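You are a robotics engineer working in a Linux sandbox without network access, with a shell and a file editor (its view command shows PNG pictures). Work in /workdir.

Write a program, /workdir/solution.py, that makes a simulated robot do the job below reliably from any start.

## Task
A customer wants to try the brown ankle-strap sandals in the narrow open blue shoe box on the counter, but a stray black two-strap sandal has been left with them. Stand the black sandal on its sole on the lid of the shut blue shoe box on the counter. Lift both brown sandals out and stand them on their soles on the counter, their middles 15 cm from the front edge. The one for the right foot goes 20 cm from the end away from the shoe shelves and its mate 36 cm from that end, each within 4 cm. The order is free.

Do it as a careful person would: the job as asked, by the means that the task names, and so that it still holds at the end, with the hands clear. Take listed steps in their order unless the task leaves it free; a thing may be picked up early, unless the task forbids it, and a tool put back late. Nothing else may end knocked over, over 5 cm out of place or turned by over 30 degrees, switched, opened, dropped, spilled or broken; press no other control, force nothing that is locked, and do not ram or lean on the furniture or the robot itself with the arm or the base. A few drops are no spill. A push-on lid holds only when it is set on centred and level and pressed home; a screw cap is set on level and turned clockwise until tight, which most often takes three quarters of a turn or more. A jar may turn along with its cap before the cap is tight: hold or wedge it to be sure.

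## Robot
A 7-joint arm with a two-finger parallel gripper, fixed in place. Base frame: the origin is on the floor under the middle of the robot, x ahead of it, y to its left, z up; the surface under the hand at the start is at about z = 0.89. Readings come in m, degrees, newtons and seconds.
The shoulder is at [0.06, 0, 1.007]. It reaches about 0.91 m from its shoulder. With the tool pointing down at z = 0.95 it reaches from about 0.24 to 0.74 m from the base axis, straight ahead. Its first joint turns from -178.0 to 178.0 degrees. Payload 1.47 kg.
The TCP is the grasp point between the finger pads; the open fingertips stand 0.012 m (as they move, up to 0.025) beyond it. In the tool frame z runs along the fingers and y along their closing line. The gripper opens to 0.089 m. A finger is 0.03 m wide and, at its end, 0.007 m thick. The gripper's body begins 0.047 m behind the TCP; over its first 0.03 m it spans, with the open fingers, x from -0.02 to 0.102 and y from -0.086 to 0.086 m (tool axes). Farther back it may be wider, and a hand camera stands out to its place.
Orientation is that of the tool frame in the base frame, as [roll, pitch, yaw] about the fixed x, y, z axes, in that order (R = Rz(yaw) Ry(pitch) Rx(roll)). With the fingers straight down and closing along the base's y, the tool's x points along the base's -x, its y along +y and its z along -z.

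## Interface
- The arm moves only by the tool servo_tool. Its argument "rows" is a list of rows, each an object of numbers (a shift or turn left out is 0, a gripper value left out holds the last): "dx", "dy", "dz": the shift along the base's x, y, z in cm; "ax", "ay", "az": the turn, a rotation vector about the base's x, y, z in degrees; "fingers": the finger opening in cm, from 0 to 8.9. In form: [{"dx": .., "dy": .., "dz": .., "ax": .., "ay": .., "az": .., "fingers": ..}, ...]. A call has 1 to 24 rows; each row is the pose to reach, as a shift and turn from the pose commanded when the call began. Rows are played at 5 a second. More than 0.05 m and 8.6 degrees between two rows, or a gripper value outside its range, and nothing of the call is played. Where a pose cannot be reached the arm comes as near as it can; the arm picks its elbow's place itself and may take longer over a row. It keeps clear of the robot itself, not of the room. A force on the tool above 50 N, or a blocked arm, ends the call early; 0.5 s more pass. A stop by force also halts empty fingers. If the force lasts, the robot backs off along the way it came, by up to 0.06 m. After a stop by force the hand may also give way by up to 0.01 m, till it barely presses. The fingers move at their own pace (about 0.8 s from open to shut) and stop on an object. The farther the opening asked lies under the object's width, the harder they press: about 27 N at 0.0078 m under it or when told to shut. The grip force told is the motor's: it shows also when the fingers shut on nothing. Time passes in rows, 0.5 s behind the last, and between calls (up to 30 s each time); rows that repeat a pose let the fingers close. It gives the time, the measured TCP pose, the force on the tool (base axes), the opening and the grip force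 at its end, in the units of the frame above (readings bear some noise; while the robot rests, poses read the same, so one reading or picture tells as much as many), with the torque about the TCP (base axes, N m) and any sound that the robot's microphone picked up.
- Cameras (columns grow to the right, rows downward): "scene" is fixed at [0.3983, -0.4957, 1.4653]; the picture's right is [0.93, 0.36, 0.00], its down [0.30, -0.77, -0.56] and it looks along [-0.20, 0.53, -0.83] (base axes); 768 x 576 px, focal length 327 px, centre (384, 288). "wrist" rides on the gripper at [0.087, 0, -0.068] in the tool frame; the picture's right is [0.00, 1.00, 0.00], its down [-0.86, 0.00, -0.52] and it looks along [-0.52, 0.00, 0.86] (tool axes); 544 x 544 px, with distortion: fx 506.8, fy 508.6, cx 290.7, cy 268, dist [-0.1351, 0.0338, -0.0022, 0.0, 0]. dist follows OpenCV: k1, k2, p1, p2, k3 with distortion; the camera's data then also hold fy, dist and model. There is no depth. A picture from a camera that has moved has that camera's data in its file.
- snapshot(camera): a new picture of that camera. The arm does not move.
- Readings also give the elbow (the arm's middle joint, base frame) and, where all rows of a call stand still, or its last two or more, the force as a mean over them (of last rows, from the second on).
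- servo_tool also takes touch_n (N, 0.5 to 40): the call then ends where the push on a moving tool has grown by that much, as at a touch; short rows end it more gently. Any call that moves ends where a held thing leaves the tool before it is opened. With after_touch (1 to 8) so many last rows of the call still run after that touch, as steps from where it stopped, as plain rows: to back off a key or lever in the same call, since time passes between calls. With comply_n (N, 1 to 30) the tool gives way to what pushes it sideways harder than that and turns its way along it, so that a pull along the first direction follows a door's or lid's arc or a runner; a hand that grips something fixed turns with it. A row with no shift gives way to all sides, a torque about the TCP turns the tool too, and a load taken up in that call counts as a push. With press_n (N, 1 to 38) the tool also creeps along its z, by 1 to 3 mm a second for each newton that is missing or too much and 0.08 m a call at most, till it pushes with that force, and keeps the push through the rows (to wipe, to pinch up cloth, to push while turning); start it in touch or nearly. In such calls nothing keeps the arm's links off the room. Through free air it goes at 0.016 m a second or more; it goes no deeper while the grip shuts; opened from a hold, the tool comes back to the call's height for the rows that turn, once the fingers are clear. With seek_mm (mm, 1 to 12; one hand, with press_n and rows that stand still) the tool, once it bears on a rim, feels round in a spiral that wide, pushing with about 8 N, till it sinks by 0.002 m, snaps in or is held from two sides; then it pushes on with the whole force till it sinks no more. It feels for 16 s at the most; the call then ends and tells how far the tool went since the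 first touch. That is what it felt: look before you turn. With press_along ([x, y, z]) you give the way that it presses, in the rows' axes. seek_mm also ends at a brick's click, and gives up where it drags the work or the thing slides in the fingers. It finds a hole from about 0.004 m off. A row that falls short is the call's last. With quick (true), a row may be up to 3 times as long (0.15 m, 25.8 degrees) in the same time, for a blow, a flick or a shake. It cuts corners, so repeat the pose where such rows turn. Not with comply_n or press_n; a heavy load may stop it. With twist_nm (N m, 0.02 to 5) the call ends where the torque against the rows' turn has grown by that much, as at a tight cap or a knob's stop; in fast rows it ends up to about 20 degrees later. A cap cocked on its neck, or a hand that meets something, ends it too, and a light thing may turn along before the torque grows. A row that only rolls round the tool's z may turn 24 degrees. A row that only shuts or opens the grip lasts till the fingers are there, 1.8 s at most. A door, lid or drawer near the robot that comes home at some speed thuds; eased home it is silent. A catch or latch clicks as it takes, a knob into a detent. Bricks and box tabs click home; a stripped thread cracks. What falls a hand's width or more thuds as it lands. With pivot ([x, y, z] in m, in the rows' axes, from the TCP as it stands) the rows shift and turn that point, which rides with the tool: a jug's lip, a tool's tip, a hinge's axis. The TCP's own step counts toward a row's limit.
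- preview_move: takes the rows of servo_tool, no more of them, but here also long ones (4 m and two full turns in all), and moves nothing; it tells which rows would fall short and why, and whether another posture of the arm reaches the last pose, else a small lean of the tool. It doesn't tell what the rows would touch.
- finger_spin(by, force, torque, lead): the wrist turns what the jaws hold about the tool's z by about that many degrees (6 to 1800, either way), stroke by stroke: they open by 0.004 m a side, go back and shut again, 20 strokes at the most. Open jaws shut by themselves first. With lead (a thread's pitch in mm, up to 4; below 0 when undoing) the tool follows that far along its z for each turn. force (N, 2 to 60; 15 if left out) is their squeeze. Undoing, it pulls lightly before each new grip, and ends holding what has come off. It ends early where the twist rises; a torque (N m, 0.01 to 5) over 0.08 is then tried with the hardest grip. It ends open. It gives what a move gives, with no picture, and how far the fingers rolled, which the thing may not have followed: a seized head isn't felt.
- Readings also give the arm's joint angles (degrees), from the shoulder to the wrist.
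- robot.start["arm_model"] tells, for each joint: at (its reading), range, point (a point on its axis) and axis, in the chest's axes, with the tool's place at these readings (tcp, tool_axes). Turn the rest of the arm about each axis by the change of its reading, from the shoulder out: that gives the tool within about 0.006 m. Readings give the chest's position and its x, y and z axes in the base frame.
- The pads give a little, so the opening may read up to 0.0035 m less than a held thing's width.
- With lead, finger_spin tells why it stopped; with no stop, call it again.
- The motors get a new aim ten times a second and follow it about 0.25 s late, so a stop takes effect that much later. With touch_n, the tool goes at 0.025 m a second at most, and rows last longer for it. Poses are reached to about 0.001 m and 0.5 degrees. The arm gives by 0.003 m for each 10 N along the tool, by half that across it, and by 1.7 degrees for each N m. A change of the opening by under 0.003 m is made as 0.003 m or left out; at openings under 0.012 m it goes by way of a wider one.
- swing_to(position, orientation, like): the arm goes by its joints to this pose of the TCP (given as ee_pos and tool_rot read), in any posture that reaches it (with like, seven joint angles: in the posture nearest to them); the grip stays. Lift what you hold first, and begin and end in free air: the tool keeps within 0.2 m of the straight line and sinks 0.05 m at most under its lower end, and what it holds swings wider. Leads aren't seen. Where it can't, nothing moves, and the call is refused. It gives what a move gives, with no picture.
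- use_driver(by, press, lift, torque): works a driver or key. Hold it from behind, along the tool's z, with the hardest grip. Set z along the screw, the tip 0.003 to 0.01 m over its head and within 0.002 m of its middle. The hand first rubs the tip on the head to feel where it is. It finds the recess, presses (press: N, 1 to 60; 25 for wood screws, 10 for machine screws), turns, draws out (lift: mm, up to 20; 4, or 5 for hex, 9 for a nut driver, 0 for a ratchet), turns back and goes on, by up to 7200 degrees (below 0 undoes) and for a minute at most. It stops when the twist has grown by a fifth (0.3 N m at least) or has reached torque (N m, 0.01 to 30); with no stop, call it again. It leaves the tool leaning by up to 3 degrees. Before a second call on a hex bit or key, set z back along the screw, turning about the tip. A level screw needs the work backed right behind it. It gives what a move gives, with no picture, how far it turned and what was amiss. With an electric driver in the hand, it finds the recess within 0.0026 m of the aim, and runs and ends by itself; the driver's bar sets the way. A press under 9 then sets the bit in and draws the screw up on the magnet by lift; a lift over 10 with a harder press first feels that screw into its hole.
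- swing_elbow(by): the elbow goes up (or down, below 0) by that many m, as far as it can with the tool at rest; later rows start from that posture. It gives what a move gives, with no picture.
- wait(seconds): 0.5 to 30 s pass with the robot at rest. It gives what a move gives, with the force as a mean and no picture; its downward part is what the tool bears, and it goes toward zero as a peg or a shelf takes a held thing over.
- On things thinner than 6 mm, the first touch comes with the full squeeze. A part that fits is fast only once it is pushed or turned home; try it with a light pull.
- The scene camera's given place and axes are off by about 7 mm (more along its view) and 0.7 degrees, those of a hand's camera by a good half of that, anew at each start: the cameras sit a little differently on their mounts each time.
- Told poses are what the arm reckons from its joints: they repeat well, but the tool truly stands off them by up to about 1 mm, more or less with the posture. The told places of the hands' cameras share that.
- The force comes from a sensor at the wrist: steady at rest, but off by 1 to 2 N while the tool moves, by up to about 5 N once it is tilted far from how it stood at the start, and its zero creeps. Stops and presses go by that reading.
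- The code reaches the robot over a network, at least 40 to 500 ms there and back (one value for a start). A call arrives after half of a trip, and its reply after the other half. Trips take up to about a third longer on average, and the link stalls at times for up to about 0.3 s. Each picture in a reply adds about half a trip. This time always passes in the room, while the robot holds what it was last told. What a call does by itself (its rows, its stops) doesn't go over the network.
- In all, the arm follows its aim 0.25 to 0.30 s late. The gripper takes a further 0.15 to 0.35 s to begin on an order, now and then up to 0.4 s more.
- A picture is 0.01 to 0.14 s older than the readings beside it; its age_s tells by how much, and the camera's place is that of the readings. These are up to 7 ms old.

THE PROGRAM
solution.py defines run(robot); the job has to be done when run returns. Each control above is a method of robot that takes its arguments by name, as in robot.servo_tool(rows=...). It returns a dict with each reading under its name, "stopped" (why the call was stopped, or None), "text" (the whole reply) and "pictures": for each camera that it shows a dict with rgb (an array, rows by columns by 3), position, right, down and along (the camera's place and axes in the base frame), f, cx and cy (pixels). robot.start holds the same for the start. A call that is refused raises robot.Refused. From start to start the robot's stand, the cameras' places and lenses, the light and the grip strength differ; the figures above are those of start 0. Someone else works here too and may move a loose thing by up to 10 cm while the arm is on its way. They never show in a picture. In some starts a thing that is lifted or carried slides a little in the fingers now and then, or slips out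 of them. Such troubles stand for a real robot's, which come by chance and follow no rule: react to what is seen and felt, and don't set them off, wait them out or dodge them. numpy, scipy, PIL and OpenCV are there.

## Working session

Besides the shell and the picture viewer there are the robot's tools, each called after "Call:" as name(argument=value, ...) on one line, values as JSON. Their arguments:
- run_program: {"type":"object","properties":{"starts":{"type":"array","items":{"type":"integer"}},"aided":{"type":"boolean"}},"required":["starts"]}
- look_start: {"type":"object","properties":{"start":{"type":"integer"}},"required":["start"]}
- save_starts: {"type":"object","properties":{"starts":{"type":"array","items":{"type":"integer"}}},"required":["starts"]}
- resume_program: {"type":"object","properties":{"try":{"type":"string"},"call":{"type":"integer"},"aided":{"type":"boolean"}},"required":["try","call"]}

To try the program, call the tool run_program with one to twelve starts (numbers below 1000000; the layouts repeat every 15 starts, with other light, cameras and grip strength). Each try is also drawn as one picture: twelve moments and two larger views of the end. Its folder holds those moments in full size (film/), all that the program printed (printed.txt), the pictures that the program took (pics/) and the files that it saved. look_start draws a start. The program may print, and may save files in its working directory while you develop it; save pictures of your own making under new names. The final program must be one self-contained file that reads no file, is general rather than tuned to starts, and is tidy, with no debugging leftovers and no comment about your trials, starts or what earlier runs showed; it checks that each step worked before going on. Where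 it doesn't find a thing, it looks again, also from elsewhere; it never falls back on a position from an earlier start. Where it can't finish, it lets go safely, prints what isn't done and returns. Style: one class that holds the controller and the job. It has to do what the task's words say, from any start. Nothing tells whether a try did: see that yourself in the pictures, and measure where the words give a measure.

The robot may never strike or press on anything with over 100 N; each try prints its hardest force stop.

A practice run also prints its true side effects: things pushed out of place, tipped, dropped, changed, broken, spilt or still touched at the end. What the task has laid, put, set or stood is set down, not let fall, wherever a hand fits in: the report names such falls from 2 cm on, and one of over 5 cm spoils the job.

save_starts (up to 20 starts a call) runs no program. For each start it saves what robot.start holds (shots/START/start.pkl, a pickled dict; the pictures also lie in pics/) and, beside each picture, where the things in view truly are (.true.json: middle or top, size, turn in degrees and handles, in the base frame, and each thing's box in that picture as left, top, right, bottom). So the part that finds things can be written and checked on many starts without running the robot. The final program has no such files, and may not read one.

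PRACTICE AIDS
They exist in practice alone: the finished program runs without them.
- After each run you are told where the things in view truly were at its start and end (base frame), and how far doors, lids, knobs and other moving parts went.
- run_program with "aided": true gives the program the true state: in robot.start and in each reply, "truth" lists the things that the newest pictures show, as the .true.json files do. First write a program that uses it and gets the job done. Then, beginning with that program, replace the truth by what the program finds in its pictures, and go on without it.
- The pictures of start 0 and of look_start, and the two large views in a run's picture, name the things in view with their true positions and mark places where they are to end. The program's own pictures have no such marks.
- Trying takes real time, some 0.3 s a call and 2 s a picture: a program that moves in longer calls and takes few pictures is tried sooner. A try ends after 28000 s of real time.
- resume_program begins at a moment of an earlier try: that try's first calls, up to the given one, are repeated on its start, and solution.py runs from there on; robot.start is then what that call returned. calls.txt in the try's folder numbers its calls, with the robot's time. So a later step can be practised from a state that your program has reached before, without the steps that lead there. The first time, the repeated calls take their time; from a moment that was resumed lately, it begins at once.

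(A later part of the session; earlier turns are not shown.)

View /tmp/last_check.png

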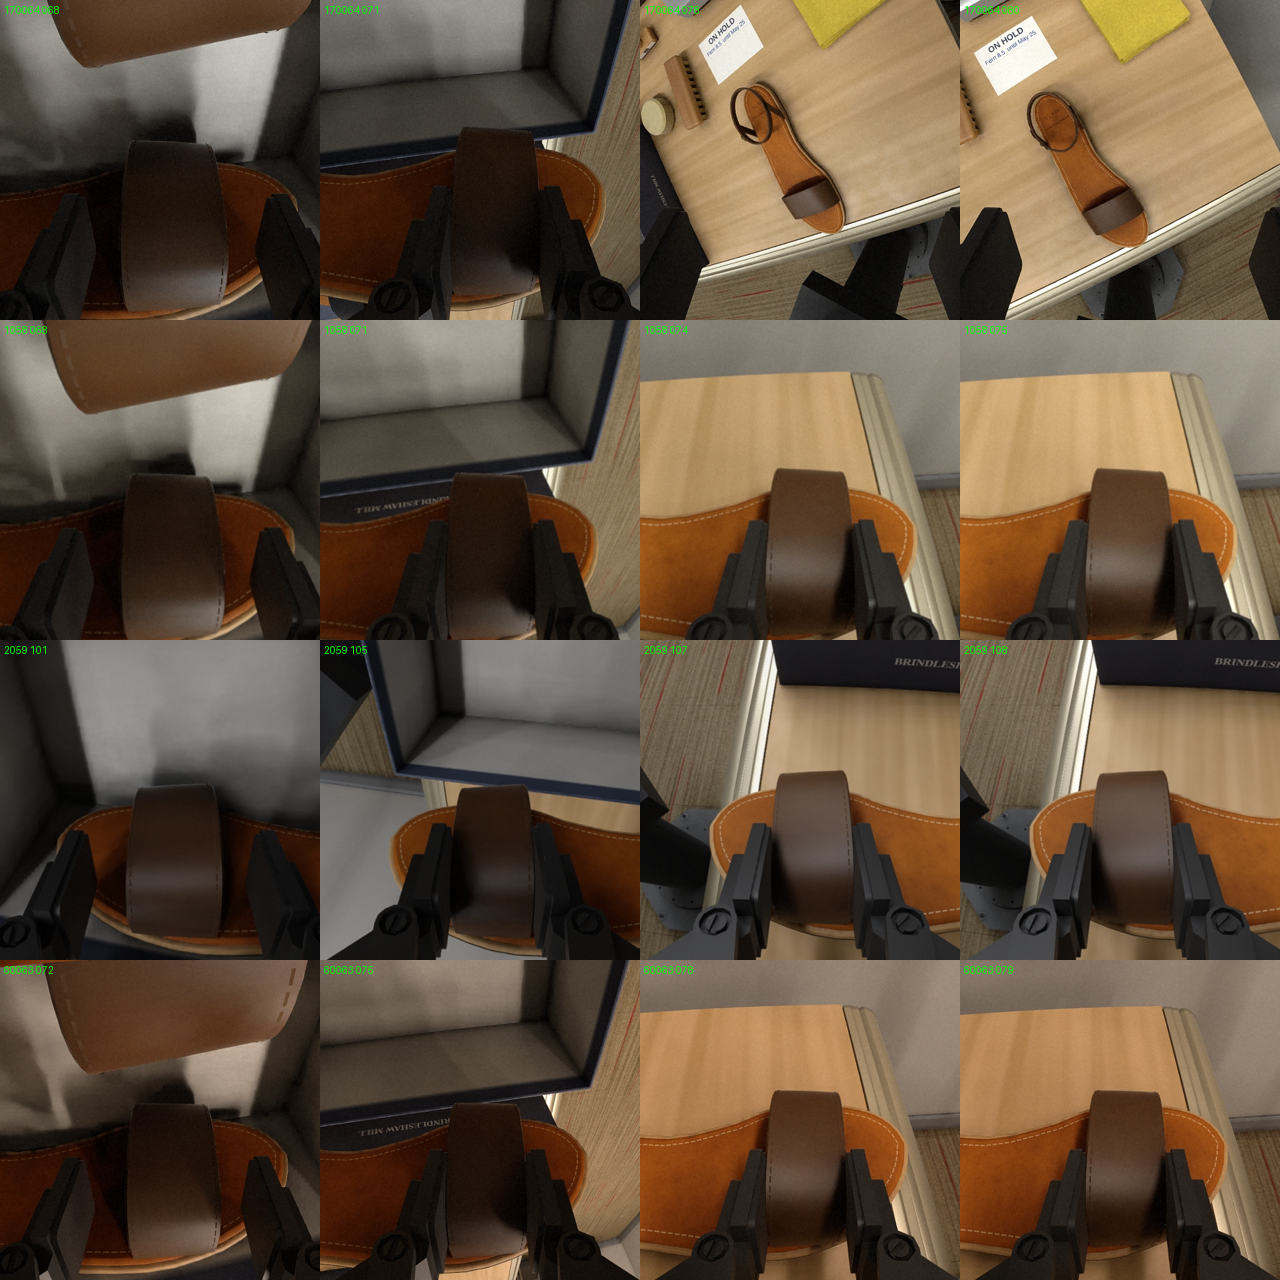

